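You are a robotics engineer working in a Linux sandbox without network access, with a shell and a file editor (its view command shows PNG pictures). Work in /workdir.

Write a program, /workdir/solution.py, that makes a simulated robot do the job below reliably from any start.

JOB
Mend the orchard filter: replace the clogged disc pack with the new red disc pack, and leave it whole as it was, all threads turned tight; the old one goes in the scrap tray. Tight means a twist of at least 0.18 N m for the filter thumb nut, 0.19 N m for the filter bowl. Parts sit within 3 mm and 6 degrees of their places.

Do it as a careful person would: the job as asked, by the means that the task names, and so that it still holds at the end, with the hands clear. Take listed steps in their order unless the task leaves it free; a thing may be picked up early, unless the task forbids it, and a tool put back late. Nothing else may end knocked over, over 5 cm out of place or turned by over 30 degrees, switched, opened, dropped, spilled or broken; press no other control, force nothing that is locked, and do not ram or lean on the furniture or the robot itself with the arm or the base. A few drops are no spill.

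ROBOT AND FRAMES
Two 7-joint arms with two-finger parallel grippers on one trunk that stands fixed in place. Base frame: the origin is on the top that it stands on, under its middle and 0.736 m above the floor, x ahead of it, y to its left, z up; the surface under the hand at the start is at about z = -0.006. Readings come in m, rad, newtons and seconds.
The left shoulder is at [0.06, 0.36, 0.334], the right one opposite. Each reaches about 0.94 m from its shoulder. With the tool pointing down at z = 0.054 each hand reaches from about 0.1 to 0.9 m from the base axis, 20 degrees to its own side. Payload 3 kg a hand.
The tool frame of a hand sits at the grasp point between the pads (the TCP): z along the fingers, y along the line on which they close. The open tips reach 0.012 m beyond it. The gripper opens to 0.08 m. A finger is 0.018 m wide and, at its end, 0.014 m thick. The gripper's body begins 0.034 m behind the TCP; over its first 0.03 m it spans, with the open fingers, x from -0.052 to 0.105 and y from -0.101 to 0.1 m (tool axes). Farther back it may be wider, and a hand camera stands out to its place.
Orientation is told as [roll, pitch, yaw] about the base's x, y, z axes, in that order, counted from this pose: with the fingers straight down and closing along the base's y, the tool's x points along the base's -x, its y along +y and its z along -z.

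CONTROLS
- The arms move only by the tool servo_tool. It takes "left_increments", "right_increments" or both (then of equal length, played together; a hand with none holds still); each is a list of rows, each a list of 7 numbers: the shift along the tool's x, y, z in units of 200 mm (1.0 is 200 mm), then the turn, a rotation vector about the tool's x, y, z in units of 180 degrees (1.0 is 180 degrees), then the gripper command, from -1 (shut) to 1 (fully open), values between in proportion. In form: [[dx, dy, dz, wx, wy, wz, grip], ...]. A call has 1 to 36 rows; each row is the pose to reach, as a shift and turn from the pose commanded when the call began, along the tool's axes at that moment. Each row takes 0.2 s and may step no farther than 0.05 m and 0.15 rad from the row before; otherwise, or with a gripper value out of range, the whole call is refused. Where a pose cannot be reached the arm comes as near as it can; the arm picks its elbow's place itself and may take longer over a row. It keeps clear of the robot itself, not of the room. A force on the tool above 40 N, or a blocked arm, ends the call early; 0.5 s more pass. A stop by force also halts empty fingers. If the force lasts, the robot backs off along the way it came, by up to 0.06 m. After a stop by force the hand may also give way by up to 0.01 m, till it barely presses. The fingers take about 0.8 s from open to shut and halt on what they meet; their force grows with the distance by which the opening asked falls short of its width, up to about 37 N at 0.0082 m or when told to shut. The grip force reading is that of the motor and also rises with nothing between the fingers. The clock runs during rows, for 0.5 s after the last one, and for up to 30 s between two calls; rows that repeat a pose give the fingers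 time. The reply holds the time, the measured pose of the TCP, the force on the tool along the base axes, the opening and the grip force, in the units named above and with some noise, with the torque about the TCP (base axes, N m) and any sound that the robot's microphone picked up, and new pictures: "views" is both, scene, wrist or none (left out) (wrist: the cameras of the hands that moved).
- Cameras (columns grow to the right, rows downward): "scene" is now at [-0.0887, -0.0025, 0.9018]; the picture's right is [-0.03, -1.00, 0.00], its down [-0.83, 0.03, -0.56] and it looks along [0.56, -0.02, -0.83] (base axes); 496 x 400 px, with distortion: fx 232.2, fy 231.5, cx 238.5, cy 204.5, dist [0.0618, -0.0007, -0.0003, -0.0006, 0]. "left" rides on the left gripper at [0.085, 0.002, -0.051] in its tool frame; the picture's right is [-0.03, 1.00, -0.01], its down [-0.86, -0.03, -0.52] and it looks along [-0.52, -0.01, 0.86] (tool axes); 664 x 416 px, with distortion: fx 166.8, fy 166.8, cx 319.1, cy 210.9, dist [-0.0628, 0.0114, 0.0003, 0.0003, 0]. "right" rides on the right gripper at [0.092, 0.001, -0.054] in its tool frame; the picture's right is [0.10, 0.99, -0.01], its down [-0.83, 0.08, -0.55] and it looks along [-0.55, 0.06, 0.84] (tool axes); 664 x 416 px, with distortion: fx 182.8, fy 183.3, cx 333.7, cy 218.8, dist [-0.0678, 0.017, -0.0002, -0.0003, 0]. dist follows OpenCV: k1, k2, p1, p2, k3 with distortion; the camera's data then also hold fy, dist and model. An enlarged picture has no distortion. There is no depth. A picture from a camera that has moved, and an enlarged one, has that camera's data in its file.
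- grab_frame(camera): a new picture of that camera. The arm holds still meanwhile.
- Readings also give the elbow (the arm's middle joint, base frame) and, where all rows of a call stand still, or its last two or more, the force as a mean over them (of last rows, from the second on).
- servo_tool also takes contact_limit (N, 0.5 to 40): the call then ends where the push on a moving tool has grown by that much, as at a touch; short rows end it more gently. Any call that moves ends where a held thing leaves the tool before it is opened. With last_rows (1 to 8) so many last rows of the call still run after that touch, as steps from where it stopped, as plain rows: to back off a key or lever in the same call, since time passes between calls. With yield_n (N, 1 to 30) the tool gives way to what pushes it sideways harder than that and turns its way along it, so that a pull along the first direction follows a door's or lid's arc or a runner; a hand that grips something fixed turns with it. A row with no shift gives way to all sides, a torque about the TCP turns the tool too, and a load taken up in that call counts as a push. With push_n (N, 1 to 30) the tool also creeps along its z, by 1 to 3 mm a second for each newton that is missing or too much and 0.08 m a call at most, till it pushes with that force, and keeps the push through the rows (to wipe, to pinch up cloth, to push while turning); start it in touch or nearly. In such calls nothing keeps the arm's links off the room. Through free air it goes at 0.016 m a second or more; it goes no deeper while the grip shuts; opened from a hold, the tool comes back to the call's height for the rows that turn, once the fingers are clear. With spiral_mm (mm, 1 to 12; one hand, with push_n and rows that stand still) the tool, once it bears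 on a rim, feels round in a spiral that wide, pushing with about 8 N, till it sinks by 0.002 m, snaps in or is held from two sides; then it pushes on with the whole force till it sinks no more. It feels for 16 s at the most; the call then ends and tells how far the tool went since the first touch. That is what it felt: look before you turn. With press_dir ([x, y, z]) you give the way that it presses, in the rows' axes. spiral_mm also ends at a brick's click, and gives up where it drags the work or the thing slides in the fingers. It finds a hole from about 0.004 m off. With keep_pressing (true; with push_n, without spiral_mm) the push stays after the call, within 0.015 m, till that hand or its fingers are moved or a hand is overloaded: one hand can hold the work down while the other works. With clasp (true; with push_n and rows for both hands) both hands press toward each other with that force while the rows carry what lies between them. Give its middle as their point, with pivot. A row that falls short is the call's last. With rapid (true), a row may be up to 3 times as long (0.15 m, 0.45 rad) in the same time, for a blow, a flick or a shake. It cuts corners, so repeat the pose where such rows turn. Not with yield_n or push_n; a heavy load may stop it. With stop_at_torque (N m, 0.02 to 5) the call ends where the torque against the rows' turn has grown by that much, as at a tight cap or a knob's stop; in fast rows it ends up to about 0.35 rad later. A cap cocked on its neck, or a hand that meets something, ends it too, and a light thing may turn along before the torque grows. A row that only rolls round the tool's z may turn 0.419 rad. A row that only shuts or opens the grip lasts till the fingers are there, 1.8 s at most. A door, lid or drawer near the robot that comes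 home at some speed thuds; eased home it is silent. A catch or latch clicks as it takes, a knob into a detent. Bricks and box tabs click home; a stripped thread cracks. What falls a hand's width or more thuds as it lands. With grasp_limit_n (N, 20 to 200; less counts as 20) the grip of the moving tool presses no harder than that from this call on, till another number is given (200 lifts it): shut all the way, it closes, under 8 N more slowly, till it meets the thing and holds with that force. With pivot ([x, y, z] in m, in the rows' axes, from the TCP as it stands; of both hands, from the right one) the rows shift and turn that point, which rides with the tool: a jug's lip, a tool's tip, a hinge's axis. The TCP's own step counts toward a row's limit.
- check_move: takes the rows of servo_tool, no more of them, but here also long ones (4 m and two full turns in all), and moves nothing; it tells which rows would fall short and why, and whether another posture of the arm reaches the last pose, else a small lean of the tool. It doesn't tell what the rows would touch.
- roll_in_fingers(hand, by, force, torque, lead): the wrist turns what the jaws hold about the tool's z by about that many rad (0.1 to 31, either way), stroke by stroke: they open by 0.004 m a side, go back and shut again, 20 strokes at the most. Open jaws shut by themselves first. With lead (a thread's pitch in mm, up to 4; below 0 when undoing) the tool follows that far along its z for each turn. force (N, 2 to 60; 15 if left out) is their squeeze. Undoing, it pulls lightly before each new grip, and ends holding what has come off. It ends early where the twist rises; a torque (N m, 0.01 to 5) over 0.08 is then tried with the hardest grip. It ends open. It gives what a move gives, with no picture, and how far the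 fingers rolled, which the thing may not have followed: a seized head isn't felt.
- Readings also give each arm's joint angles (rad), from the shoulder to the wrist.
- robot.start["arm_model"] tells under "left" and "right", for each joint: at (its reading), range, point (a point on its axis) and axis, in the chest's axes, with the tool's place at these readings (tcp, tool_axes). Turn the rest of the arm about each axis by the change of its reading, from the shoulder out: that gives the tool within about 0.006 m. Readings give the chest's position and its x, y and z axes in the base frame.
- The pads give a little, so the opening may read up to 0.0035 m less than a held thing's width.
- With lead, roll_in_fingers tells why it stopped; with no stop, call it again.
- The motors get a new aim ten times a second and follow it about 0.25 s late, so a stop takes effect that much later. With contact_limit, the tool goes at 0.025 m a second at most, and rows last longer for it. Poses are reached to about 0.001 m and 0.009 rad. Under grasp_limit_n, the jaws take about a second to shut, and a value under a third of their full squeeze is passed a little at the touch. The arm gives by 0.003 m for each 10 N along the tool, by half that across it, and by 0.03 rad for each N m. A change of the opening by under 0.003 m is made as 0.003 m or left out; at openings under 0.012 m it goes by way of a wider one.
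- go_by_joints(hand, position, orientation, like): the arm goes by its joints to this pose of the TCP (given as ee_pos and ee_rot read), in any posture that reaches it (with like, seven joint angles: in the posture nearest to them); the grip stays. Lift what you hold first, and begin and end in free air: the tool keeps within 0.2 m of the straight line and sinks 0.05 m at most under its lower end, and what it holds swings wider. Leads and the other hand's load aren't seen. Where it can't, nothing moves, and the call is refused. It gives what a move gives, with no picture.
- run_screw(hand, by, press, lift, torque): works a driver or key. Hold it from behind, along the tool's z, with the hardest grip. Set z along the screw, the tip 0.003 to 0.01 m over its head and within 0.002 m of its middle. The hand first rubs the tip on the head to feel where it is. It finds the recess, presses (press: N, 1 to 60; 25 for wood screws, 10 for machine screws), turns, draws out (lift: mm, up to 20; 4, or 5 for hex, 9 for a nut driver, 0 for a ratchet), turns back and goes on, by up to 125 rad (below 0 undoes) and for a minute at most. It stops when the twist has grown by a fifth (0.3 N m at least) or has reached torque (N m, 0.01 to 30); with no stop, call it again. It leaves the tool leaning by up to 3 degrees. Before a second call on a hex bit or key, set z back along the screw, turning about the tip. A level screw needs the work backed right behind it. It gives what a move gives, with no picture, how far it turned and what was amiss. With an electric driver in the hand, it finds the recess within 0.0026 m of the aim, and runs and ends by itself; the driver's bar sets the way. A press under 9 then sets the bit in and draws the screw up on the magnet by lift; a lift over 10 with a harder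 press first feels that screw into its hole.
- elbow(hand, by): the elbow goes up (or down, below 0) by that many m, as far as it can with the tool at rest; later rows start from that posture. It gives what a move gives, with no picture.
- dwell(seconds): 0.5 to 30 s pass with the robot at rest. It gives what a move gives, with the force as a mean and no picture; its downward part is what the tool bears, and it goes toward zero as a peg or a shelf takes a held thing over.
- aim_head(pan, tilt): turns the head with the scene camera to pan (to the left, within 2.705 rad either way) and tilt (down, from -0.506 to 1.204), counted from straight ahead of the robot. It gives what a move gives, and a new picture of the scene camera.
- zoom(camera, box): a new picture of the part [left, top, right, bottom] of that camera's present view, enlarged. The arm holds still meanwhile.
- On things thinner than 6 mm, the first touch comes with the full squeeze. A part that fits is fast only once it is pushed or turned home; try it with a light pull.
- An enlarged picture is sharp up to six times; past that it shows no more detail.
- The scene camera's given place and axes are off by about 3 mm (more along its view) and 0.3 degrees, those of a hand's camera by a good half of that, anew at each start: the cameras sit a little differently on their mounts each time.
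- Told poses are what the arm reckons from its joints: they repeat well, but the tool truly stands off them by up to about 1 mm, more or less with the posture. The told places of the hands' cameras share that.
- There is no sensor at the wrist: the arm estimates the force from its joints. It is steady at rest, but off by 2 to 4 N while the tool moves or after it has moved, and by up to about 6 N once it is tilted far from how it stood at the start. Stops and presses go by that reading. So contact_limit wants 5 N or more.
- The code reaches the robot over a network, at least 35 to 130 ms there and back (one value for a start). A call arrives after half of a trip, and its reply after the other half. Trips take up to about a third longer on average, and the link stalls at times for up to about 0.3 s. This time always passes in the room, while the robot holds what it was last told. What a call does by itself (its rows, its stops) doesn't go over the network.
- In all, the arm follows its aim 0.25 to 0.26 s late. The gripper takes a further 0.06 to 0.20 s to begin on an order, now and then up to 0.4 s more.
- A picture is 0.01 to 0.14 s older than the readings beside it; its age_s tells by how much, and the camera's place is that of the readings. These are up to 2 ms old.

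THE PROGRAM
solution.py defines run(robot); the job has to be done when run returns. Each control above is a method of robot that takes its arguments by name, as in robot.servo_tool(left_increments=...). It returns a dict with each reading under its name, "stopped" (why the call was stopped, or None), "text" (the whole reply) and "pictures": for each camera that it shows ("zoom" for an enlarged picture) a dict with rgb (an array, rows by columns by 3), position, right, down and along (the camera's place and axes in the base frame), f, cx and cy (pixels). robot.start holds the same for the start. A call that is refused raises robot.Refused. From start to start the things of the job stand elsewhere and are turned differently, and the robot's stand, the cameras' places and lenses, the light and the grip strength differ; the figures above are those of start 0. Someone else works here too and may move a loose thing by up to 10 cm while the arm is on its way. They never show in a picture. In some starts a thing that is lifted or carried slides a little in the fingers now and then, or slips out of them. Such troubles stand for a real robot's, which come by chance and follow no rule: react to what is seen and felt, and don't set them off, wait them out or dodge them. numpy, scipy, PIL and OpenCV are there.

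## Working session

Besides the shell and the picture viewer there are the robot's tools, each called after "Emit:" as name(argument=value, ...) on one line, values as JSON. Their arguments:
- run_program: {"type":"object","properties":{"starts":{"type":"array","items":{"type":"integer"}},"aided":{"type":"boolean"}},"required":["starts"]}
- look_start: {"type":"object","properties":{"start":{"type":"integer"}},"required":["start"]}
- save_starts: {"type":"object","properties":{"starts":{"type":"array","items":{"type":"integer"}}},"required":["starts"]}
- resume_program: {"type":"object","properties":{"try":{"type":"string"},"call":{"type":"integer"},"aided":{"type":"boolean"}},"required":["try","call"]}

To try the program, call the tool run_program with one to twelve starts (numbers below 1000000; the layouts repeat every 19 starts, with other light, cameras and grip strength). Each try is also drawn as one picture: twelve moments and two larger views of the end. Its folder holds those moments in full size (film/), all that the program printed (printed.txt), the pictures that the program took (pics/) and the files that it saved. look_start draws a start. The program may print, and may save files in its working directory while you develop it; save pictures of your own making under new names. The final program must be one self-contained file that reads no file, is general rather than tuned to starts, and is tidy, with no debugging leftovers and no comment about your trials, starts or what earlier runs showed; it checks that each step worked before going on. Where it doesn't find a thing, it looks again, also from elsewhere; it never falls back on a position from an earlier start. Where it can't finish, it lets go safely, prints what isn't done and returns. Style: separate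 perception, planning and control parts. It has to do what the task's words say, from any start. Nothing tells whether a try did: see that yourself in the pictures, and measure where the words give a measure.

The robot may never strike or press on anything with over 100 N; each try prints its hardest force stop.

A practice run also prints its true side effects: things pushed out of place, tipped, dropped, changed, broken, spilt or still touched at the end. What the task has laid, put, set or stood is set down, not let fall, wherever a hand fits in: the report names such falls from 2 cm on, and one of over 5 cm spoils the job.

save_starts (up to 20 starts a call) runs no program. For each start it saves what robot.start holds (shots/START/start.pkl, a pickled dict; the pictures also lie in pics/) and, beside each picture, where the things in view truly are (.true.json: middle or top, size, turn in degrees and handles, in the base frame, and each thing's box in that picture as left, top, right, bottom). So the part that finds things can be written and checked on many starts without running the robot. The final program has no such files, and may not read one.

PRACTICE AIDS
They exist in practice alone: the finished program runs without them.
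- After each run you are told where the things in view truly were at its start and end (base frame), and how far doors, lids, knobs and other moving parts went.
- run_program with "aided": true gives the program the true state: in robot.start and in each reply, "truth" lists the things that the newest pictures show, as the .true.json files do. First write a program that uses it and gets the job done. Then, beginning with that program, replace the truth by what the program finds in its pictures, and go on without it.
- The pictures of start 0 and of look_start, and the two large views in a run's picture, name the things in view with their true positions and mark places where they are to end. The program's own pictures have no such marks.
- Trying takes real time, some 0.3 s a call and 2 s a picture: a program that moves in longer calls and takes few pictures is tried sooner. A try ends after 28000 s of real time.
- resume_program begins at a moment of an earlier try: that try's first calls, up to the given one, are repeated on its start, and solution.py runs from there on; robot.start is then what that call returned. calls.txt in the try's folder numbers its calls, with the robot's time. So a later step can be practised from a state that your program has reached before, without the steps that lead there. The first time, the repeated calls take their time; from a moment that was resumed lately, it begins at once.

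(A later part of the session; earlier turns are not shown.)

```bash
cd /workdir && sed -n 620,1230p solution.py
```

```text
def leaning(part, spot, leans):
    """Poses in which the part rests on the spot with a flat down, leaning by these degrees."""
    girth = 2 * math.pi * math.hypot(part.foot, part.width / 2)
    flat = math.pi / part.sides - math.pi / 2
    return [resting(part, spot, turn(way) @ turn((bearing(way) + flat) * UP))
            for lean in np.radians(leans)
            for way in polygon(lean, max(8, round(girth * math.sin(lean) / 0.008)))]


def colour_match(picture, part, pose):
    return picture.likeness(part, pose @ part.core[None]).mean()


def find_upright(picture, part, guess, reach):
    """The pose of a part that stands upright within reach of the guess, or None.

    The bowl is told by its knob, which is much like the nut, so its outline has to be the clearer.
    """
    step = reach / 6
    shape, least = ([KNOB], 0.68) if part is BOWL else (part.shape[:2], 0.5)
    fit = search(picture, shape, spins(part, Pose(guess)), lattice([reach] * 3, step), step,
                 (0.01, 0.01, 0.01, 0, 0, 0.3), keep=6)
    return fit.pose if fit.support > least and colour_match(picture, part, fit.pose) > 0.3 else None


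def find_loose(picture, part, spot):
    """The pose of a part that stands, leans or lies near that spot, or None.

    The nut on its side looks like any dark corner, so its outline has to be the clearer.
    """
    shifts = lattice((0.021, 0.021, 0.012), 0.003) + 0.006 * UP
    upright = search(picture, part.shape, spins(part, resting(part, spot)), shifts, 0.003,
                     (0.01, 0.01, 0.01, 0, 0, 0.3), keep=6)
    other = search(picture, part.shape, leaning(part, spot, [12, 30, 45, 60, 75, 90]), shifts,
                   0.003, (0.01, 0.01, 0.01, 0.3, 0.3, 0.3), keep=10)
    fit = other if other.support > upright.support + 0.05 else upright
    least = 0.73 if part is NUT and fit.pose.lean > 50 * DEGREE else 0.6
    return fit.pose if fit.support > least and colour_match(picture, part, fit.pose) > 0.5 else None


def find_again(picture, part, last):
    """The pose of a loose part that may have stayed at its last pose, or None.

    The fingers can hide both ends of the fallen bowl, so less of its outline will do.
    """
    if last.lean > 10 * DEGREE:
        fit = search(picture, part.shape, spins(part, last), lattice([0.004] * 3, 0.001), 0.001,
                     (0.01, 0.01, 0.01, 0.3, 0.3, 0.3))
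        if fit.support > (0.42 if part is BOWL else 0.73):
            return fit.pose
    return find_loose(picture, part, spot_under(part, last))


def find_held(picture, part, tool, hold):
    """The pose of a held part in the tool's frame, or None. It may have slid from its hold."""
    def fit_within(reach, degrees):
        swings = math.atan2(hold.axis[0], hold.axis[2]) + np.radians(degrees)
        poses = [pose for swing in swings
                 for pose in spins(part, tool @ Pose(hold.p * [1, 0, 1], turn(swing * Y)))]
        return search(picture, shape, poses, lattice((reach, 0, reach), 0.001) @ tool.R.T, 0.001,
                      (0.005, 0.0005, 0.005, 0.003, 0.1, 0.1), keep=6)

    skirt_hidden = part is BOWL and abs(hold.axis[0]) > 0.7
    shape = [KNOB] if skirt_hidden else part.shape
    kept, slid = fit_within(0.002, [0]), fit_within(0.014, range(-24, 25, 4))
    fit = slid if slid.support > kept.support + 0.08 else kept
    return tool.inverse() @ fit.pose if fit.support > 0.45 else None


def find_spindle(picture, guess):
    """The pose of the bare spindle near the guess, or None."""
    fit = search(picture, SPINDLE.shape, [guess], lattice((0.01, 0.01, 0), 0.0005), 0.0005,
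                 (0.005, 0.005, 0, 0, 0, 0))
    return fit.pose if fit.support > 0.55 else None


def find_pads(picture, tool):
    """The pose at which the hand camera sees the open pads, in the tool's frame, or None."""
    fit = search(picture, PADS, [tool], lattice([0.005] * 3, 0.001), 0.001,
                 [0.003] * 3 + [0.004] * 3)
    return tool.inverse() @ fit.pose if fit.support > 0.8 else None


def read_packs(picture, head):
    """The disc packs on the spindle, from the lowest up, by the colours of their near sides."""
    facing = bearing(picture.pose.p - head.p)
    side = np.array([heading(facing + a) for a in np.linspace(-0.6, 0.6, 9)]) * RED.width / 2
    points = head.p + side + (STACK_SEAT + RED.foot * np.array([1, 3, 5]))[:, None, None] * UP
    alike = {pack: picture.likeness(pack, points).mean(axis=1) for pack in (CLOGGED, YELLOW, BLUE)}
    return max(itertools.permutations(alike),
               key=lambda order: sum(alike[pack][level] for level, pack in enumerate(order)))


# ==================================================================================================
# Planning
#
# The fingers always close along a level line, so a yaw and a tilt tell how the tool is turned.
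# The hand camera sits behind the fingers, as seen along the yaw. A positive tilt raises it and
# swings the palm ahead.
# ==================================================================================================

FINGERS_DOWN = np.diag([-1.0, 1.0, -1.0])
SHOULDER = np.array([0.06, -0.36, 0.334])
SIDE_TILT = 42 * DEGREE         # lets the spindle pass between the palm and the camera
LYING_TILT = 70 * DEGREE        # stands a part up that was taken as it lay on its side
VIEW_TILT = 30 * DEGREE         # makes the hand camera look straight down
WRIST_RANGE = (-3.45, 1.9)      # of the last joint, short of its stops
FIRST_TURN = 1.5                # that a part is turned into its thread before it is let go
WIDE_OPEN = 0.08
PLAY = 0.016                    # by which the fingers open wider than a part
CLEARANCE = 0.03                # from everything while the hand travels
MARGINS = (0.005, 0.015, 0.03, 0.045)
YAWS = np.arange(0, 360, 15) * DEGREE
TILTS = np.arange(-30, 90, 4) * DEGREE
LOOKOUTS = np.array([(0.55, -0.3, 0), (0.6, -0.05, 0), (0.45, 0.15, 0), (0.25, 0.15, 0),
                     (0.35, -0.05, 0), (0.33, -0.3, 0)])

HAND = np.vstack([box_skin(*extent, 0.025) for extent in (
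    ((-0.022, 0.022), (-0.102, 0.102), (-0.10, -0.033)),
    ((-0.055, -0.02), (-0.04, 0.04), (-0.08, -0.042)),
    ((0.02, 0.118), (-0.025, 0.025), (-0.095, -0.046)),
    ((-0.048, 0.048), (-0.048, 0.048), (-0.27, -0.11)))])

# Balls round the forearm: how far up from the wrist and how far out along the wrist's axis.
FOREARM = ((0, 0.06), (0, -0.06), (0.1, 0.05), (0.1, -0.05), (0.2, 0), (0.3, 0), (0.39, 0))


def tool_pose(place, yaw, tilt):
    return Pose(place, turn(yaw * UP) @ turn(tilt * Y) @ FINGERS_DOWN)


def yaw_of(tool):
    """The tool's yaw, counted so that the wrist can turn from any yaw straight to any other."""
    middle = bearing(tool.p - SHOULDER) - np.mean(WRIST_RANGE)
    return middle + math.remainder(bearing(tool.R[:, 1]) - math.pi / 2 - middle, 2 * math.pi)


def tilt_of(tool):
    return math.atan2(tool.R[2, 0], -tool.R[2, 2])


def tilt_in(hold):
    """The tool's tilt at which a part that is held so stands upright."""
    return math.atan2(hold.axis[0], -hold.axis[2])


def is_makeshift(hold):
    """Tells whether a hold serves only to move a part: askew, or far from the part's origin."""
    return abs(hold.axis[1]) > 0.1 or np.linalg.norm(hold.p) > 0.04


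def span(part, hold):
    """How far apart the fingers are on a part that is held so."""
    return np.ptp(corners_of(part, hold)[:, 1]) if is_makeshift(hold) else part.width


def glide(start, end, step=0.04):
    """Poses that lead from start to end, close enough together to be the rows of a move."""
    first, last = (np.array([*tool.p, yaw_of(tool), tilt_of(tool)]) for tool in (start, end))
    change = last - first
    length, angle = np.linalg.norm(change[:3]), np.linalg.norm(change[3:])
    count = math.ceil(max(length / step, angle / 0.125, 1))
    return [tool_pose(v[:3], *v[3:]) for v in np.linspace(first, last, count + 1)[1:]]


def sweep(start, end):
    """Poses that lead straight from start to end while turning the shorter way round."""
    shift, rotation = start.step_to(end)
    shares = np.linspace(0, 1, 41)[1:]
    return [start @ Pose(share * shift, turn(share * rotation)) for share in shares]


def helix(start, axis, angle, pitch):
    """Poses that screw the tool down by the angle, about the vertical through a place."""
    return [Pose(axis - a * pitch / (2 * math.pi) * UP, turn(-a * UP)) @ start.shifted(-axis)
            for a in np.linspace(0, angle, math.ceil(angle / 0.125) + 1)[1:]]


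def distinct(tools):
    """The tool poses, without those that are much like an earlier one."""
    given = []
    for tool in tools:
        if not any(tool.is_near(other, 0.02, 0.2) for other in given):
            given.append(tool)
            yield tool


def cheapest(costs, count=None):
    """The indices of the lowest finite costs, in rising order."""
    return [k for k in np.argsort(costs)[:count] if np.isfinite(costs[k])]


def fingers(opening):
    """Points over both fingers, in the tool's frame."""
    finger = np.vstack([box_skin((-0.009, 0.009), (0, 0.014), (-0.008, 0.012), 0.02),
                        box_skin((-0.011, 0.011), (0.008, 0.027), (-0.033, -0.015), 0.025)])
    return np.vstack([(finger + opening / 2 * Y) * [1, side, 1] for side in (-1, 1)])


def forearm_skin(wrist, elbow, hinge):
    """Points over the wrist and forearm, for arrays of wrist and elbow places and wrist axes."""
    along = unit(elbow - wrist)
    centres = np.stack([wrist + up * along + out * hinge for up, out in FOREARM], axis=1)
    return around(centres[:, :, None], 0.065).reshape(len(wrist), -1, 3)


def arm_at(tools):
    """For each tool pose roughly: points over wrist and forearm, and the strain (1 at a limit)."""
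    p, R = np.array([tool.p for tool in tools]), np.array([tool.R for tool in tools])
    along = R[:, :, 2]
    flange = p - 0.207 * along
    elbow = SHOULDER + 0.35 * (flange - SHOULDER) * [1, 1, 0] + 0.25 * UP
    hinge = unit(np.cross(along, elbow - flange))
    inward = np.cross(hinge, along)
    wrist = flange + 0.088 * inward
    roll = np.arctan2(np.sum(R[:, :, 0] * hinge, axis=1), np.sum(R[:, :, 0] * inward, axis=1))
    roll = (roll - np.mean(WRIST_RANGE) + math.pi) % (2 * math.pi) - math.pi
    bend = np.arctan2(*(np.sum((elbow - wrist) * way, axis=1) for way in (inward, -along)))
    strains = [np.abs(roll) / 2.5, np.abs(np.linalg.norm(wrist - SHOULDER, axis=1) - 0.48) / 0.21,
               np.abs(bend - 1.3) / 1.1]
    return forearm_skin(wrist, elbow, hinge), np.max(strains, axis=0)


class Linkage:
    """The joints of an arm, by which its postures along a path are foreseen."""

    def __init__(self, model, chest):
        self.at, self.axes = np.array(model["at"]), np.array(model["axis"])
        self.points = np.add(model["point"], chest)
        self.tool = Pose(np.add(model["tcp"], chest), np.transpose(model["tool_axes"]))

    def posture(self, angles):
        """At these angles: a point on each joint, the axis of each joint, and the tool's pose."""
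        link, points, axes = Pose(), [], []
        for point, axis, angle in zip(self.points, self.axes, angles - self.at):
            link = link @ Pose(point, turn(angle * axis)) @ Pose(-point)
            points.append(link @ point)
            axes.append(link.R @ axis)
        return np.array(points), np.array(axes), link @ self.tool

    def follow(self, angles, path):
        """The angles at each pose of the path, if the joints always turn as little as they can."""
        for goal in path:
            for _ in range(3):
                points, axes, tool = self.posture(angles)
                rates = np.hstack([np.cross(axes, tool.p - points), axes])
                error = np.hstack([tool.R @ step for step in tool.step_to(goal)])
                angles = angles + rates @ np.linalg.solve(rates.T @ rates + 1e-4 * np.eye(6), error)
            yield angles

    def skins(self, series):
        """For each set of angles, points over the wrist and forearm."""
        points, axes, _ = map(np.array, zip(*map(self.posture, series)))
        return forearm_skin(points[:, 5], points[:, 3], axes[:, 5])


class Bench:
    """Where everything stands, and what room that leaves the arm."""

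    def __init__(self):
        self.places = {}        # the pose of each thing that is known and not on the spindle
        self.stack = [CLOGGED, YELLOW, BLUE, COLLAR, NUT, BOWL]
        self.clutter = np.zeros(GRID.shape[:2])
        self.on_table = np.zeros(GRID.shape[:2], bool)

    @property
    def table(self):
        return self.places[HEAD].p[2] if HEAD in self.places else 0.0

    def under(self, pose):
        """The spot of the table under a pose."""
        return pose.at_height(self.table).p

    def seat_height(self, part):
        """How high over the table the part stands in the stack, or would stand on top of it."""
        below = itertools.takewhile(lambda other: other is not part, self.stack)
        stacked = STACK_SEAT + sum(other.foot + other.top for other in below)
        return BOWL_SEAT if part is BOWL else stacked

    def seat(self, part):
        return Pose(self.places[HEAD].p + (self.seat_height(part) + part.foot) * UP)

    def tilt_for(self, part):
        """The tilt that the hand needs to hold the part at its seat."""
        over_tcp = SPINDLE_TIP - (self.seat_height(part) + part.foot + part.grip)
        return SIDE_TILT if over_tcp > 0.028 else 0.0

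    def lift_for(self, part):
        """The lift from its seat that leaves the part well over the spindle and the nut."""
        return max(0.05, SPINDLE_TIP + 0.015 - self.seat_height(part))

    def shift_filter(self, shift):
        self.places[HEAD] = self.places[HEAD].shifted(shift)

    def on_spindle(self, pose):
        return apart(pose.p, self.places[HEAD].p) < 0.025

    def in_tray(self, pose):
        return bool(np.all(np.abs(self.places[TRAY].inverse() @ pose.p) < (0.058, 0.043, TRAY_RIM)))

    def everything(self):
        if HEAD not in self.places:
            return self.places
        seats = {part: self.seat(part) for part in self.stack}
        return {**self.places, SPINDLE: self.places[HEAD], **seats}

    def relief(self, without=(), margin=0.0, headroom=0.0):
        """For each cell, the greatest height within the margin, with headroom over known things."""
        heights = (self.table + self.clutter).astype(np.float32)
        for thing, pose in self.everything().items():
            for corners in [] if thing in without else thing.bulk:
                covered = filled(heights.shape, np.dstack(cells_of(pose @ corners)[::-1]))
                top = (pose @ corners)[..., 2].max() + headroom
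                heights[covered] = np.maximum(heights[covered], top)
        width = 2 * round(margin / CELL) + 1
        return cv2.dilate(heights, cv2.getStructuringElement(cv2.MORPH_ELLIPSE, (width, width)))

    def gaps(self, tools, extra, without, margins):
        """For each margin and tool pose, the least height of the arm over what is under it."""
        body = np.vstack([HAND, extra])
        points = np.concatenate([[tool @ body for tool in tools], arm_at(tools)[0]], axis=1)
        cells = cells_of(points)
        return np.array([np.min(points[..., 2] - self.relief(without, margin)[cells], axis=1)
                         for margin in margins])

    def costs(self, tools, opening, without=()):
        """How cramped and awkward each tool pose is; infinite where the arm has no room for it."""
        room = np.sum(self.gaps(tools, fingers(opening), without, MARGINS) > 0, axis=0)
        strain = arm_at(tools)[1]
        return np.where((room > 0) & (strain < 1.15), 2 * strain ** 3 + 6 * 0.4 ** room, np.inf)

    def ranked(self, tools, opening, without=(), costs=0.0):
        """Those of the tool poses that the arm has room for, the best first."""
        return [tools[k] for k in cheapest(costs + self.costs(tools, opening, without))]

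    def clears(self, linkage, angles, path):
        """Tells whether along the path the wrist stays bent and the forearm clear of everything.

        Where it starts out short of that, it is enough that it gets no worse.
        """
        series = np.array([angles, *linkage.follow(angles, path)])
        points = linkage.skins(series)
        heights = self.relief((), MARGINS[0], headroom=0.015)
        gaps = np.min(points[..., 2] - heights[cells_of(points)], axis=1)
        bends = series[:, 5]
        return gaps.min() > min(0, gaps[0] - 0.005) and bends.min() > min(0.1, bends[0] - 0.2)

    def routes(self, start, end, extra, keep_low):
        """Paths up from start, over everything between and down to end: a roomy and a tight one."""
        across = [start.at_height(end.p[2]), *glide(start.at_height(end.p[2]), end, 0.03)]
        roomy, tight = end.p[2] + CLEARANCE - self.gaps(across, extra, (), (CLEARANCE, MARGINS[0]))
        tight[3:-3] = roomy[3:-3]
        for needs in (roomy, tight):
            needs = ndimage.maximum_filter1d([start.p[2], *needs, end.p[2]], 3)[1:-1]
            rising, falling = np.maximum.accumulate(needs), np.maximum.accumulate(needs[::-1])[::-1]
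            hump = np.minimum(rising, falling)
            heights = hump if keep_low else np.full_like(hump, hump.max())
            stops = [start, *(tool.at_height(z) for tool, z in zip(across, heights)), end]
            yield [tool for a, b in itertools.pairwise(stops) for tool in glide(a, b)]
            keep_low = True

    def _grips(self, part, pose, tilt):
        if pose.lean < 5 * DEGREE:
            tools = [tool_pose(pose.p + part.grip * UP, yaw * DEGREE, tilt)
                     for yaw in range(0, 360, 5)]
        else:
            axes = [pose.axis] if part is BOWL else [pose.axis, -pose.axis]
            tools = [tool_pose(pose.p + part.grip * axis, bearing(side * axis),
                               tilt + side * math.acos(axis[2]))
                     for axis in axes if axis[2] > -0.5 for side in (1, -1)]
        return [tool.at_height(max(tool.p[2], self.table + 0.014 + 0.006 * math.sin(tool.lean)))
                for tool in tools]

    def grips(self, part, pose, *tilts):
        """Tool poses for taking the part, such that it stands upright at one of the tilts."""
        tools = [tool for tilt in tilts for tool in self._grips(part, pose, tilt)]
        without = [part, SPINDLE, *self.stack] if self.on_spindle(pose) else [part]
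        return self.ranked(tools, part.width + PLAY, without,
                           2 * np.repeat(np.abs(tilts), len(tools) // len(tilts)))

    def makeshift_grips(self, part, pose):
        """Tool poses for taking the fallen bowl round its middle, others by the faces or askew."""
        if pose.lean < (45 if part is BOWL else 10) * DEGREE:
            return []
        grips, middle, leans = [], middle_of(part, pose), np.arange(-15, 16, 5) * DEGREE
        for skew in (0,) if part is BOWL else (90, 30, -30, 15, -15, 45, -45, 65, -65):
            tools = [tool_pose(middle, bearing(axis) + skew * DEGREE, tilt) @ Pose(-part.grip * UP)
                     for axis in (pose.axis, -pose.axis)
                     for tilt in (leans - math.asin(axis[2]) if part is BOWL else TILTS)]
            grips += self.ranked(tools, span(part, tools[0].inverse() @ pose) + PLAY, [part])
        return grips

    def way_out(self, part, pose):
        """The level shift that takes a cornered part into more room, with the least in its way."""
        shifts = polygon(0.05, 24)
        swept = corners_of(part, pose) + np.linspace(0, shifts, 8)[:, :, None]
        hindered = self.relief([part])[cells_of(swept)] > swept[..., 2] + 0.004
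        room = self.access()[cells_of(middle_of(part, pose) + shifts)]
        return shifts[np.argmax(room - 10 * hindered.mean(axis=(0, 2)))]

    def touches(self, part, pose, shift):
        """Tool poses with the shut fingers on top of the part and room to slide it by the shift."""
        crown = crown_of(part, pose)
        tools = [tool_pose(crown, yaw, tilt) @ Pose([math.copysign(0.007, tilt), 0, -0.012])
                 for yaw in YAWS for tilt in np.arange(-36, 61, 8) * DEGREE]
        later = self.costs([tool.shifted(shift) for tool in tools], 0, [part])
        return self.ranked(tools, 0, [part], later)

    def views(self, place, height, extra):
        """Tool poses from which the hand camera looks down on the place."""
        over = place + height * UP
        tools = [tool_pose(over + 0.05 * heading(yaw), yaw, VIEW_TILT) for yaw in YAWS]
        lifts = np.maximum(0, 0.03 - self.gaps(tools, extra, (), [0.03])[0])
        return self.ranked([tool.shifted(lift * UP) for tool, lift in zip(tools, lifts)], WIDE_OPEN,
                           costs=10 * lifts)

    def fittings(self, part, hold):
        """Tool poses that hold the part at its seat in the filter."""
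        foot = self.seat(part).p - part.foot * UP
        tools = [setting(part, hold, yaw, tilt_in(hold)).shifted(foot) for yaw in YAWS]
        if part.pitch:
            least = bearing(foot - SHOULDER) - WRIST_RANGE[1] + 1.5 * FIRST_TURN
            tools = [tool for tool in tools if yaw_of(tool) > least]
        return self.ranked(tools, part.width + PLAY, [SPINDLE, *self.stack])

    def access(self):
        """For each cell, from how many sides the hand gets down to the table round it (0 to 1)."""
        spots = GRID[4::8, 4::8] + (self.table + 0.04) * UP
        tools = [tool_pose(spot, yaw, 0) for spot in spots.reshape(-1, 3) for yaw in YAWS[::3]]
        sides = np.isfinite(self.costs(tools, WIDE_OPEN)).reshape(*spots.shape[:2], -1)
        share = cv2.resize(sides.mean(axis=2), self.on_table.shape[::-1]) * self.on_table
        return ndimage.gaussian_filter(share, 0.06 / CELL)

    def parkings(self, part, hold):
        """Tool poses that stand the part out of the way, with room to take it for its seat."""
        free = depth_in(self.relief() < self.table + 0.001)
        edge = depth_in(self.on_table)
        costs = 2.5 * apart(GRID, self.places[HEAD].p) + 5 * (1 - self.access())
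        costs += 40 * np.maximum(0, 0.1 + part.foot / 4 - edge)
        for thing, pose in self.places.items():
            if thing is not BOARD:
                berth = 0.25 if BOWL in (part, thing) else 0.1
                costs += 20 * np.maximum(0, berth - apart(GRID, pose.p))
        girth = apart(corners_of(part, Pose()), 0).max()
        roomy = (free > girth + 0.022) & (edge > girth + 0.025)
        costs = np.where(roomy, costs, np.inf)[::4, ::4].ravel()
        likely = np.argsort(costs)[:240]
        spots = GRID[::4, ::4].reshape(-1, 3)[likely] + self.table * UP
        grips = [tool_pose(spot + (part.foot + part.grip) * UP, yaw, self.tilt_for(part))
                 for spot in spots for yaw in YAWS[::2]]
        taking = self.costs(grips, part.width + PLAY).reshape(len(spots), -1).min(axis=1)
        costs = costs[likely] + taking / 2
        best = cheapest(costs, 120)
        return self._settings(part, hold, spots[best], costs[best]) if best else []

    def layings(self, part, hold):
        """Tool poses that lay the part down anyhow, with room to take it properly from there."""
        free = depth_in(self.on_table & (self.relief() < self.table + 0.001))
        spots = GRID[::6, ::6][free[::6, ::6] > 0.04] + self.table * UP
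        level = math.remainder(tilt_in(hold), math.pi / 2) if part is BOWL else 0
        ways = [setting(part, hold, yaw, level) for yaw in YAWS[::2]]
        corners = corners_of(part, hold)
        tools = [way.shifted(spot) for way in ways for spot in spots
                 if free[cells_of(way @ corners + spot)].min() > 0.025]
        if not tools:
            return []
        grips = [grip for tool in tools for tilt in (0, LYING_TILT)
                 for grip in self._grips(part, tool @ hold, tilt)]
        taking = self.costs(grips, part.width + PLAY).reshape(len(tools), -1).min(axis=1)
        return self.ranked(tools, span(part, hold) + PLAY, costs=2 * taking)

    def scrappings(self, part, hold):
        """Tool poses that set the part down in the tray."""
        offsets = lattice((2, 1, 0), 1) * [0.014, 0.012, 0]
        return self._settings(part, hold, self.places[TRAY] @ (offsets + TRAY_FLOOR * UP),
                              40 * apart(offsets, 0))

    def _settings(self, part, hold, spots, costs):
        """Tool poses that set the part on the spots: flat if there is room, else on its rim."""
        tools = []
        for slant in (0,) if part is BOWL else (0, 8, 16, 24, 36, 48):
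            tilts = {tilt_in(hold) + sign * slant * DEGREE for sign in (-1, 1)}
            ways = [setting(part, hold, yaw, tilt) for yaw in YAWS[::2] for tilt in tilts]
            tools += self.ranked([way.shifted(spot) for spot in spots for way in ways],
                                 part.width + PLAY, costs=np.repeat(costs, len(ways)))
            if len(tools) > 100:
                break
        return tools


def setting(part, hold, yaw, tilt):
    """The tool pose that puts the held part over the origin, with its lowest point at height 0."""
    tool = tool_pose(np.zeros(3), yaw, tilt)
    foot = tool @ hold @ (-part.foot * UP)
    return tool.shifted(-np.array([*foot[:2], corners_of(part, tool @ hold)[:, 2].min()]))


# ==================================================================================================
# Control
# ==================================================================================================

TOUCH = 6           # N, at which a careful move ends
HOVER = 0.05
ATTEMPTS = 12
STAY = (np.zeros(3), np.zeros(3))
ASIDE = tool_pose([0.40, -0.60, 0.42], 0, 0)
IDLE = tool_pose([-0.04, 0.85, 0.45], 100 * DEGREE, 0)


class Trouble(Exception):
    """A step has not worked out."""


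class NoRoom(Trouble):
    """The arm can take none of the poses that would serve."""


class Arm:
    """Moves one arm and keeps its latest readings."""

    def __init__(self, robot, side):
        self.robot, self.side = robot, side
        self.reply = robot.start
        self.linkage = Linkage(robot.start["arm_model"][side], robot.start["chest position"])
        self.aim = self.pose        # the pose last commanded
        self.opening = WIDE_OPEN    # the opening last commanded

    def reading(self, name):
        return self.reply[f"{self.side}_{name}"]

    @property
    def pose(self):
        turned = Rotation.from_euler("xyz", self.reading("ee_rot")).as_matrix()
        return Pose(self.reading("ee_pos"), turned @ FINGERS_DOWN)

    @property
    def on_aim(self):
        return self.aim.is_near(self.pose, 0.008, 0.04)

    @property
    def angles(self):
        return np.array(self.reading("joint angles"))

    @property
    def wrist(self):
        return self.angles[6]

    def _rows(self, steps):
        grip = 2 * self.opening / WIDE_OPEN - 1
        rows = [[*shift / 0.2, *rotation / math.pi, grip] for shift, rotation in steps]
        return {f"{self.side}_increments": np.array(rows).tolist()}

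    def _play(self, steps, **options):
        """Plays steps from the aim, and tells whether they all ran."""
        self.reply = self.robot.servo_tool(**self._rows(steps), **options)
        stopped = self.reply["stopped"] or ""
        shift, rotation = steps[-1]
        self.aim = self.aim @ Pose(shift, turn(rotation))
        if not stopped and not self.on_aim:
            self.reply = self.robot.dwell(seconds=0.5)
        if not stopped and self.on_aim:
            return True
        self.aim = self.aim.at_height(self.pose.p[2]) if "row's line" in stopped else self.pose
        if "left the tool" in stopped:
            raise Trouble("a part slipped out of the fingers")
        return False

    def follow(self, path, **options):
        """Moves through the poses, and tells whether it got to the end."""
        return all(self._play(self.aim.steps_along(path[k:k + 22]), **options)
                   for k in range(0, len(path), 22))

    def can_follow(self, path):
        stride = math.ceil(len(path) / 36)
        rows = self._rows(self.aim.steps_along(path[::-stride][::-1]))
        return f"{self.side} hand would fall short" not in self.robot.check_move(**rows)

    def travel(self, path):
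        if not self.follow(path):
            raise Trouble("the arm was held up")

    def move(self, tool, step=0.02):
        self.travel(glide(self.aim, tool, step))

    def rise(self, height):
        self.move(self.aim.shifted(height * UP))

    def feel_to(self, z, limit=TOUCH):
        """Moves straight up or down to that height, and tells whether a touch ended it sooner."""
        goal = self.aim.at_height(z)
        near = goal.shifted(np.clip(self.aim.p[2] - z, 0, 0.01) * UP)
        path = glide(self.aim, near, 0.005) + glide(near, goal, 0.002)
        return not self.follow(path, contact_limit=limit)

    def wiggle_down(self):
        """Feels round for a hole while pressing down, and presses into it."""
        self._play([STAY, STAY], push_n=2 * TOUCH, spiral_mm=3,
                   press_dir=(-UP @ self.aim.R).tolist())
        self.aim = self.pose

    def wipe(self, shift):
        """From a touch, presses down a little and moves by a level shift as far as goes easily."""
        start = self.aim.shifted(-0.0015 * UP)
        self.follow([start, *glide(start, start.shifted(shift), 0.005)], contact_limit=4 * TOUCH)

    def centre(self, place, point=(0, 0, 0)):
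        """Works off the arm's slack until a point in the tool's frame is right over the place."""
        for gain in (1.0, 0.6, 0.5, 0.5):
            error = (place - self.pose @ point) * LEVEL
            if np.linalg.norm(error) < 0.00035:
                break
```

```bash
cd /workdir && sed -n 1230,1834p solution.py
```

```text
                break
            self.move(self.aim.shifted(gain * error))

    def keep_elbow_up(self):
        if abs(self.angles[2]) > 0.7:
            self.reply = self.robot.elbow(hand=self.side, by=0.1)
            self.aim = self.pose

    def untangle(self):
        """Goes up and then aside by the joints, back into the kind of posture it started in."""
        self.move(self.aim.at_height(ASIDE.p[2]))
        self.reply = self.robot.go_by_joints(
            hand=self.side, position=ASIDE.p.tolist(), orientation=[0, 0, 0],
            like=self.robot.start[f"{self.side}_joint angles"])
        self.aim = self.pose

    def roll(self, angle, pitch=0.0, **options):
        """Turns about the tool's z, following a thread, and tells whether it got to the end."""
        angles = np.linspace(0, angle, math.ceil(abs(angle) / 0.4 + 0.01) + 1)[1:]
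        return self._play([(a * pitch / (2 * math.pi) * UP, a * UP) for a in angles], **options)

    def mean_twist(self, angle):
        """Turns in small steps and gives the mean of the torque readings, as each is rough."""
        twists = []
        for _ in range(10):
            self.roll(angle / 10)
            twists.append(self.reading("torque")[2])
        return np.mean(twists)

    def open_to(self, opening):
        self.opening = opening
        self.rest()

    def rest(self):
        self._play([STAY])

    def is_empty(self):
        return self.opening > 0 or self.reading("grip_width") < 0.006

    def holds(self, width):
        return not self.is_empty() and abs(self.reading("grip_width") - width + 0.001) < 0.004


class Eyes:
    """Takes enlarged pictures and makes up for the cameras' being off their told places."""

    def __init__(self, robot, arm):
        self.robot, self.arm = robot, arm
        self.scene_camera = Camera(robot.start["pictures"]["scene"])
        self.hand_camera = Camera(robot.start["pictures"][arm.side])
        self.hand_camera.pose = arm.pose.inverse() @ self.hand_camera.pose
        self.mount = self.hand_camera.pose      # where the hand camera truly sits on the tool
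        self.scene_error = np.zeros(3)

    def from_head(self, points):
        reply = self.robot.zoom(camera="scene", box=self.scene_camera.box_round(points))
        picture = Picture(reply["pictures"]["zoom"])
        picture.pose = picture.pose.shifted(-self.scene_error)
        picture.balance()
        return picture

    def from_hand(self, points):
        self.arm.rest()
        box = self.hand_camera.box_round(self.arm.pose.inverse() @ points)
        picture = Picture(self.robot.zoom(camera=self.arm.side, box=box)["pictures"]["zoom"])
        picture.pose = self.arm.pose @ self.mount
        return picture

    def calibrate(self):
        """Finds out where the hand camera sits by a look at the open fingers."""
        picture = self.from_hand(self.arm.pose @ block(rectangle(0.02, 0.115), -0.01, 0.012))
        pads = find_pads(picture, self.arm.pose)
        if pads is not None:
            self.mount = pads.inverse() @ self.mount
        return pads is not None


class Job:
    """The steps of the repair. Each checks its outcome and raises Trouble where that is wrong."""

    def __init__(self, robot):
        self.troubles = (Trouble, robot.Refused)
        self.arm, self.idle_arm = Arm(robot, "right"), Arm(robot, "left")
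        self.eyes = Eyes(robot, self.arm)
        self.bench = Bench()
        self.overview = None    # the latest from the head
        self.load = None        # the part in the fingers
        self.hold = None        # its pose in the tool's frame
        self.missed = []        # tool poses that did not work out, and are tried last

    def steps(self):
        """The whole job, as a series of what is to be done and the call that does it."""
        yield "find the filter and the tray", self.get_ready
        taken_off = []
        while (part := self.bench.stack[-1]) is not CLOGGED:
            yield f"take the {part.name} off", partial(self.remove, part)
            taken_off.append(part)
        yield "put the clogged pack in the tray", self.discard
        for part in (RED, *reversed(taken_off)):
            yield f"fit the {part.name}", partial(self.install, part)
        yield "leave the clogged pack in the tray", self.check_tray

    def shortcomings(self):
        """What is not yet where it belongs, in words."""
        places = self.bench.places
        if not (CLOGGED in places and TRAY in places and self.bench.in_tray(places[CLOGGED])):
            yield "the clogged pack is not in the tray"
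        for part in (RED, YELLOW, BLUE, COLLAR, NUT, BOWL):
            if part not in self.bench.stack:
                yield f"the {part.name} is not on the filter"

    def persist(self, step):
        """Does the step, trying anew after a trouble."""
        for left in reversed(range(ATTEMPTS)):
            try:
                return step()
            except self.troubles as trouble:
                with suppress(*self.troubles):
                    self.recover(trouble)
                if not left:
                    raise
                print(f"Trying again, since {trouble}.")

    def recover(self, trouble):
        """Notes where a part was lost, and frees the hand unless it carries one."""
        self.arm.rest()
        if self.load and not self.holds(self.load):
            self.bench.places[self.load] = resting(self.load, self.bench.under(self.arm.pose))
            self.load = None
        if not self.load:
            self.let_go()
            if isinstance(trouble, NoRoom):
                self.arm.untangle()
                self.survey()

    # ---- getting about ----

    def holds(self, part):
        return not self.arm.is_empty() if is_makeshift(self.hold) else self.arm.holds(part.width)

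    def burden(self):
        """Points over the fingers and what they hold, in the tool's frame."""
        points = fingers(self.arm.reading("grip_width"))
        return np.vstack([points, corners_of(self.load, self.hold)]) if self.load else points

    def approach(self, tools, lift=0.0, ahead=0.0):
        """Returns the first tool pose that is in reach, having gone so far over and ahead of it."""
        self.arm.keep_elbow_up()
        choices = list(itertools.islice(distinct(tools), 40))
        choices.sort(key=lambda tool: sum(tool.is_near(other, 0.05, 0.5) for other in self.missed))
        for tool in choices:
            over = tool.shifted(lift * UP)
            end = over.shifted(ahead * heading(yaw_of(tool)))
            for path in self.bench.routes(self.arm.aim, end, self.burden(), bool(self.load)):
                whole = path + glide(end, over) + glide(over, tool)
                if (self.bench.clears(self.arm.linkage, self.arm.angles, whole)
                        and self.arm.can_follow(whole)):
                    if self.arm.follow(path):
                        return tool
                    self.missed.append(tool)
                    self.arm.rise(HOVER)
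                    raise Trouble("the arm was held up")
        raise NoRoom("the arm has no room to get there")

    def grasp(self, part, pose, tool, leeway):
        """Comes down on the part, at least to within the leeway, and shuts the fingers."""
        self.arm.move(tool.at_height(self.arm.aim.p[2]))
        if self.arm.feel_to(tool.p[2], 1.5 * TOUCH) and self.arm.pose.p[2] > tool.p[2] + leeway:
            raise Trouble(f"something is in the way of the fingers at the {part.name}")
        self.arm.centre(tool.p)
        self.hold = self.arm.pose.inverse() @ pose
        self.shut_on(part)

    def shut_on(self, part):
        self.arm.open_to(0)
        if not self.holds(part):
            raise Trouble(f"the fingers missed the {part.name}")

    def let_go(self):
        """Opens the fingers and lifts them clear."""
        if self.arm.opening == 0:
            self.arm.open_to(min(WIDE_OPEN, self.arm.reading("grip_width") + PLAY))
        self.load = None
        if self.arm.aim.p[2] < TALLEST:
            self.arm.rise(HOVER)

    # ---- looking ----

    def look_from_head(self):
        self.approach([ASIDE])
        return Overview(self.eyes.from_head(TABLE_AREA), self.bench.table)

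    def look_from_above(self, place):
        self.approach(self.bench.views(place, 0.26, self.burden()))
        return Overview(self.eyes.from_hand(place + polygon(0.17, 8)), self.bench.table)

    def overviews(self, place):
        """Looks for something from over the place, then from the head, then from all round."""
        yield self.look_from_above(place)
        yield self.look_from_head()
        for spot in sorted(LOOKOUTS, key=lambda spot: apart(spot, place)):
            yield self.look_from_above(spot)

    def survey(self):
        """Notes where the filter, the tray and everything that could be in the way stands."""
        self.overview = self.look_from_head()
        places = self.bench.places
        for thing in (HEAD, BOARD, TRAY):
            pose = self.overview.find_flat(thing, places.get(thing))
            for spot in [] if thing is BOARD else LOOKOUTS:
                pose = pose or self.look_from_above(spot).find_flat(thing, places.get(thing))
            if pose is None and thing is not BOARD:
                raise Trouble(f"the {thing.name} is not to be seen")
            if pose and (thing not in places or apart(pose.p, places[thing].p) > 0.008):
                places[thing] = pose
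            if thing in places:
                self.overview.explain(thing, places[thing])
        self.note_clutter()

    def note_clutter(self):
        for thing, pose in self.bench.everything().items():
            self.overview.explain(thing, pose)
        self.bench.clutter, self.bench.on_table = self.overview.clutter(), self.overview.on_table

    def look_at(self, part, pose):
        """A picture from the hand of the part, if it is at or near that pose."""
        return self.eyes.from_hand(around(corners_of(part, pose)[:, None], 0.012))

    def see_seated(self, part, reach=0.009):
        """Goes over the part's seat and returns the part's pose there, or None."""
        self.arm.open_to(part.width + PLAY)
        seat = self.bench.seat(part)
        grips = self.bench.grips(part, seat, self.bench.tilt_for(part))
        self.approach(grips, self.bench.lift_for(part))
        guess = seat.p + part.thread / 2 * UP
        return find_upright(self.eyes.from_hand(around(guess, 0.024 + reach)), part, guess, reach)

    def see_filter(self):
        """Checks from beside it that the filter stands where it is thought to."""
        head = self.bench.places[HEAD]
        picture = self.eyes.from_hand(around(head.p + SPINDLE_TIP * UP, 0.03))
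        if self.bench.stack:
            top = self.bench.stack[-1]
            pose = find_upright(picture, top, self.bench.seat(top).p, 0.009)
        else:
            pose = find_spindle(picture, head)
        if pose is None:
            self.survey()
            raise Trouble("the filter is not where it stood")
        if apart(pose.p, head.p) > 0.0025:
            self.bench.shift_filter((pose.p - head.p) * LEVEL)

    def see_load(self):
        """Measures how the part sits in the fingers; if it sits badly, it is put down."""
        part, hold = self.load, None
        if not is_makeshift(self.hold):
            picture = self.look_at(part, self.arm.pose @ self.hold)
            hold = find_held(picture, part, self.arm.pose, self.hold)
        if self.arm.is_empty():
            raise Trouble(f"the {part.name} is no longer in the fingers")
        if hold is None or not self.holds(part):
            self.park(part)
            raise Trouble(f"the {part.name} did not sit well in the fingers")
        self.hold = hold

    def see_loose(self, part):
        """The pose of a loose part under the hand, or None if it is no longer there."""
        last = self.bench.places[part]
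        return find_again(self.look_at(part, last), part, last)

    def see_near(self, part, spot):
        """Goes to look at the spot and returns the pose of the loose part there, or None."""
        views = self.bench.views(spot, part.foot + 0.1, self.burden())
        self.approach(views, ahead=0.04 + 0.4 * part.foot)
        pose = find_loose(self.eyes.from_hand(spot + polygon(part.foot + 0.05, 8)), part, spot)
        return pose if pose and not self.bench.on_spindle(pose) else None

    def guesses(self, part):
        """Spots to look for a loose part: where it was last, then wherever it seems to show."""
        last = self.bench.places.get(part)
        if last:
            yield spot_under(part, last)
        for overview in self.overviews(self.bench.under(last or self.bench.places[HEAD])):
            poses = itertools.filterfalse(self.bench.on_spindle, overview.sightings(part, 4))
            yield from map(self.bench.under, itertools.islice(poses, 3))

    def is_on_filter(self, part):
        """Tells whether the part is on the filter; one that is lost may have fallen onto it."""
        head = self.bench.places[HEAD]
        loose = part is not self.load and part not in self.bench.stack
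        near = apart(self.bench.places.get(part, head).p, head.p) < 0.06
        if loose and near and self.see_seated(part):
            self.bench.places.pop(part, None)
            self.bench.stack.append(part)
        return part in self.bench.stack

    def is_in_tray(self, part):
        """Tells whether the part is in the tray; one that is lost may have fallen into it."""
        if part is self.load or part in self.bench.stack:
            return False
        sightings = self.look_from_above(self.bench.places[TRAY].p).sightings(part, 3)
        for sighting in filter(self.bench.in_tray, sightings):
            pose = self.see_near(part, self.bench.under(sighting))
            if pose and self.bench.in_tray(pose):
                self.bench.places[part] = pose
                return True
        return False

    # ---- the steps ----

    def get_ready(self):
        """Parks the idle arm, surveys the table and trues both cameras up."""
        self.idle_arm.rest()
        self.idle_arm.travel(sweep(self.idle_arm.aim, IDLE))
        self.arm.open_to(WIDE_OPEN)
        self.bench = Bench()
        self.survey()
        for spot in LOOKOUTS:
            self.approach(self.bench.views(spot, 0.26, self.burden()))
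            if self.eyes.calibrate():
                break
        bowl = self.see_seated(BOWL, reach=0.024)
        if bowl is None:
            raise Trouble("the bowl is not to be seen on the filter")
        error = self.bench.seat(BOWL).p - bowl.p
        self.eyes.scene_error += error * LEVEL
        self.bench.places = {HEAD: self.bench.places[HEAD].shifted(-error)}
        self.survey()
        for pose in self.overview.sightings(RED, 1):
            self.bench.places[RED] = resting(RED, self.bench.under(pose))
            self.note_clutter()

    def remove(self, part):
        self.take(part)
        self.park(part)

    def discard(self):
        if self.is_in_tray(CLOGGED):
            return
        self.take(CLOGGED)
        way_out = self.arm.aim
        try:
            tool = self.approach(self.bench.scrappings(CLOGGED, self.hold), HOVER)
        except NoRoom:
            self.park(CLOGGED)
            raise
        self.set_down(CLOGGED, tool)
        pose = self.see_loose(CLOGGED)
        self.approach([way_out])
        self.survey()
        if pose is None or not self.bench.in_tray(pose):
            raise Trouble("the clogged pack does not lie in the tray")

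    def check_tray(self):
        self.survey()
        if not any(map(self.bench.in_tray, self.overview.sightings(CLOGGED, 3))):
            self.discard()

    def install(self, part):
        if not self.is_on_filter(part):
            self.fetch(part)
            self.put_on(part)
        if part.pitch:
            self.screw_on(part)
        offset = self.see_fitted(part).p - self.bench.seat(part).p
        if np.any(np.abs(offset) > (0.005, 0.005, 0.002)):
            self.take_off(part)
            raise Trouble(f"the {part.name} was not down on its seat")

    # ---- handling the parts ----

    def see_fitted(self, part):
        """The pose of a part that has been put on; it counts as lost if it is not there."""
        pose = self.see_seated(part)
        if pose is None:
            self.survey()
            self.bench.places[part] = resting(self.bench.stack.pop(), self.bench.places[HEAD].p)
            raise Trouble(f"the {part.name} is not to be seen on the filter")
        return pose

    def take(self, part):
        if self.is_on_filter(part):
            self.take_off(part)
        elif self.load is not part:
            self.pick_up(part)
        self.see_load()

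    def fetch(self, part):
        """Gets hold of a loose part in the way that its seat calls for."""
        tilt = self.bench.tilt_for(part)
        for _ in range(3):
            if self.load is not part:
                self.pick_up(part, tilt)
            self.see_load()
            if abs(tilt_in(self.hold) - tilt) < 6 * DEGREE:
                return
            self.park(part)
        raise Trouble(f"the hand gets no good hold of the {part.name}")

    def grasp_seated(self, part, pose):
        if part.pitch or apart(pose.p, self.bench.places[HEAD].p) > 0.003:
            self.bench.shift_filter((pose.p - self.bench.places[HEAD].p) * LEVEL)
        self.grasp(part, pose, Pose(pose @ (part.grip * UP), self.arm.aim.R), leeway=0.002)

    def take_off(self, part):
        """Takes the topmost part off the filter and lifts it clear of the spindle."""
        pose = self.see_seated(part)
        if pose is None:
            self.survey()
            raise Trouble(f"the {part.name} is not to be seen on the filter")
        if part is COLLAR and CLOGGED in self.bench.stack:
            self.bench.shift_filter((pose.p - self.bench.seat(part).p) * UP)
            packs = around(self.bench.seat(self.bench.stack[1]).p, 0.05)
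            self.bench.stack[:3] = read_packs(self.eyes.from_hand(packs), self.bench.places[HEAD])
        hover = self.arm.aim.p[2]
        self.grasp_seated(part, pose)
        if part.pitch:
            self.unscrew(part)
        self.load = self.bench.stack.pop()
        if self.arm.feel_to(hover, 2 * TOUCH):
            self.bench.stack.append(part)
            self.load = None
            raise Trouble(f"the {part.name} did not come up freely")

    def reach_for(self, part, pose, tilt):
        """Goes over a loose part, with that tilt if there is room, and looks at it once more.

        Returns the tool pose for taking it, or None if it is not there.
        """
        for _ in range(2):
            planned = self.bench.places[part] = pose
            self.note_clutter()
            grips = self.bench.grips(part, pose, tilt) + self.bench.grips(part, pose, *TILTS)
            try:
                tool = self.approach(grips + self.bench.makeshift_grips(part, pose), HOVER)
            except NoRoom:
                self.slide_out(part)
                return None
            pose = self.see_loose(part)
            if pose is None:
                return None
            if apart(pose.p, planned.p) < 0.006 and abs(pose.axis @ planned.axis) > math.cos(0.07):
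                break
        upended = part is not BOWL and pose.axis @ tool.axis > 0
        self.bench.places[part] = pose @ Pose(R=turn(math.pi * X * upended))
        return tool.shifted(pose.p - planned.p)

    def slide_out(self, part):
        """Draws a cornered part out under the fingertips, if a second look shows it there."""
        pose = self.bench.places[part]
        shift = self.bench.way_out(part, pose)
        tool = self.approach(self.bench.touches(part, pose, shift), 1.5 * HOVER)
        self.arm.open_to(0 if part is BOWL else self.arm.opening)   # so as to hide the least
        seen = self.see_loose(part)
        if seen and apart(seen.p, pose.p) < 0.006:
            self.arm.open_to(0)
            if self.arm.feel_to(tool.p[2] - 0.006):
                self.arm.wipe(shift)
                self.bench.places[part] = pose.shifted(0.4 * shift)
            raise Trouble(f"the {part.name} had to be slid into the open")

    def seek(self, part, tilt):
        """Finds a loose part and goes over it. Returns the tool pose for taking it."""
        for spot in self.guesses(part):
            with suppress(NoRoom):
                pose = self.see_near(part, spot)
                if pose and (tool := self.reach_for(part, pose, tilt)):
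                    return tool
            self.bench.places.pop(part, None)
        raise NoRoom(f"the {part.name} is not to be found within reach")

    def pick_up(self, part, tilt=0.0):
        self.arm.open_to(part.width + PLAY)
        tool = self.seek(part, tilt)
        pose = self.bench.places[part]
        if is_makeshift(hold := tool.inverse() @ pose):
            self.arm.open_to(min(WIDE_OPEN, span(part, hold) + PLAY))
        self.missed.append(tool)
        self.grasp(part, pose, tool, leeway=0.005)
        self.missed.pop()
        self.load = part
        del self.bench.places[part]
        self.arm.rise(HOVER)

    def set_down(self, part, tool):
        """Lowers the part from over that tool pose until it stands, and lets go of it."""
        touched = any(self.arm.feel_to(tool.p[2] - depth) for depth in (0.008, 0.018))
        if not touched or self.arm.pose.p[2] > tool.p[2] + 0.01:
            self.missed.append(tool)
            self.arm.rise(HOVER)
            self.survey()
            raise Trouble(f"the {part.name} found no footing")
        self.bench.places[part] = self.arm.pose @ self.hold
        self.let_go()

    def park(self, part):
        """Puts the part down out of the way: standing, if the hold and the room allow it."""
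        try:
            tools = [] if is_makeshift(self.hold) else self.bench.parkings(part, self.hold)
            tool = self.approach(tools, 0.04)
        except NoRoom:
            tool = self.approach(self.bench.layings(part, self.hold), 0.04)
        self.set_down(part, tool)

    def put_on(self, part):
        """Slips the held part over the spindle, down to its seat or into its thread."""
        fittings = self.bench.fittings(part, self.hold)
        self.approach(fittings, self.bench.lift_for(part) + 0.01, ahead=0.06)
        self.see_filter()
        foot = self.bench.seat(part).p - part.foot * UP
        over_tip = (SPINDLE_TIP + 0.008 - self.bench.seat_height(part)) * UP
        tool = setting(part, self.hold, yaw_of(self.arm.aim), tilt_in(self.hold)).shifted(foot)
        self.arm.move(tool.at_height(self.arm.aim.p[2]))
        self.see_load()
        tool = setting(part, self.hold, yaw_of(self.arm.aim), tilt_in(self.hold)).shifted(foot)
        self.arm.move(tool.shifted(over_tip), 0.008)
        self.arm.centre(foot, self.hold @ (-part.foot * UP))
        depth = tool.p[2] + part.thread
        self.arm.feel_to(depth - 0.005)
        if self.arm.pose.p[2] > depth + 0.0015:
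            self.arm.wiggle_down()
        if self.arm.pose.p[2] > depth + 0.0025:
            raise Trouble(f"the {part.name} caught on its way down")
        if part.pitch:
            self.arm.travel(helix(self.arm.aim, self.arm.aim @ self.hold.p, FIRST_TURN, part.pitch))
            if self.follows_pull():
                raise Trouble(f"the {part.name} has not taken its thread")
        self.bench.stack.append(part)
        self.let_go()

    # ---- the threads ----

    def regrip(self, part, wrist):
        """Lets go, turns the wrist to that angle and grips anew."""
        self.arm.open_to(part.width + 0.01)
        self.arm.roll(wrist - self.arm.wrist)
        self.shut_on(part)

    def follows_pull(self):
        """Tells whether what is in the fingers comes up under a light pull."""
        before = self.arm.aim
        if not self.arm.feel_to(before.p[2] + 0.007):
            return True
        self.arm.move(before)
        return False

    def unscrew(self, part):
        """Turns the part back, stroke by stroke, until it follows a light pull."""
        seated = self.bench.seat(part).p[2] + part.grip
        while self.arm.aim.p[2] < seated + 2 * part.thread:
            if not self.arm.roll(WRIST_RANGE[0] - self.arm.wrist, part.pitch):
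                raise Trouble(f"the {part.name} does not turn")
            if self.arm.aim.p[2] > seated + 0.5 * part.thread and self.follows_pull():
                return
            self.regrip(part, WRIST_RANGE[1])
        raise Trouble(f"the {part.name} does not come off")

    def screw_on(self, part):
        """Turns the part on, stroke by stroke, until it is tight."""
        self.grasp_seated(part, self.see_fitted(part))
        seated = self.bench.seat(part).p[2] + part.grip
        for _ in range(round(2.5 * part.thread / part.pitch)):
            pitch = part.pitch if self.arm.aim.p[2] > seated - 0.001 else 0.0
            free = self.arm.roll(WRIST_RANGE[1] - self.arm.wrist, pitch, stop_at_torque=0.25)
            home = (not free or not pitch) and self.arm.aim.p[2] < seated + 0.003
            if home and self.tighten(part):
                return self.let_go()
            self.regrip(part, WRIST_RANGE[0])
        raise Trouble(f"the {part.name} does not get tight")

    def tighten(self, part):
        """Turns on slowly, and tells whether that took on average the twist that is asked for."""
        self.arm.open_to(part.width + 0.01)
        self.arm.roll(WRIST_RANGE[0] + 1 - self.arm.wrist)
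        unloaded = self.arm.mean_twist(1.0)
        self.shut_on(part)
        return self.arm.mean_twist(1.0) - unloaded >= part.twist

    def finish(self):
        """Puts down whatever is in the fingers and takes the hand away."""
        if self.load:
            try:
                self.park(self.load)
            except NoRoom:
                self.arm.feel_to(self.bench.table)
                self.let_go()
        self.approach([ASIDE])


def run(robot):
    job = Job(robot)
    for what, step in job.steps():
        try:
            job.persist(step)
        except job.troubles as trouble:
            print(f"Could not {what}, since {trouble}.")
            for shortcoming in job.shortcomings():
                print(f"Not done: {shortcoming}.")
            break
    else:
        print("The filter is mended, and the clogged pack is in the tray.")
    try:
        job.persist(job.finish)
    except job.troubles as trouble:
        print(f"The hand is not clear, since {trouble}.")
```

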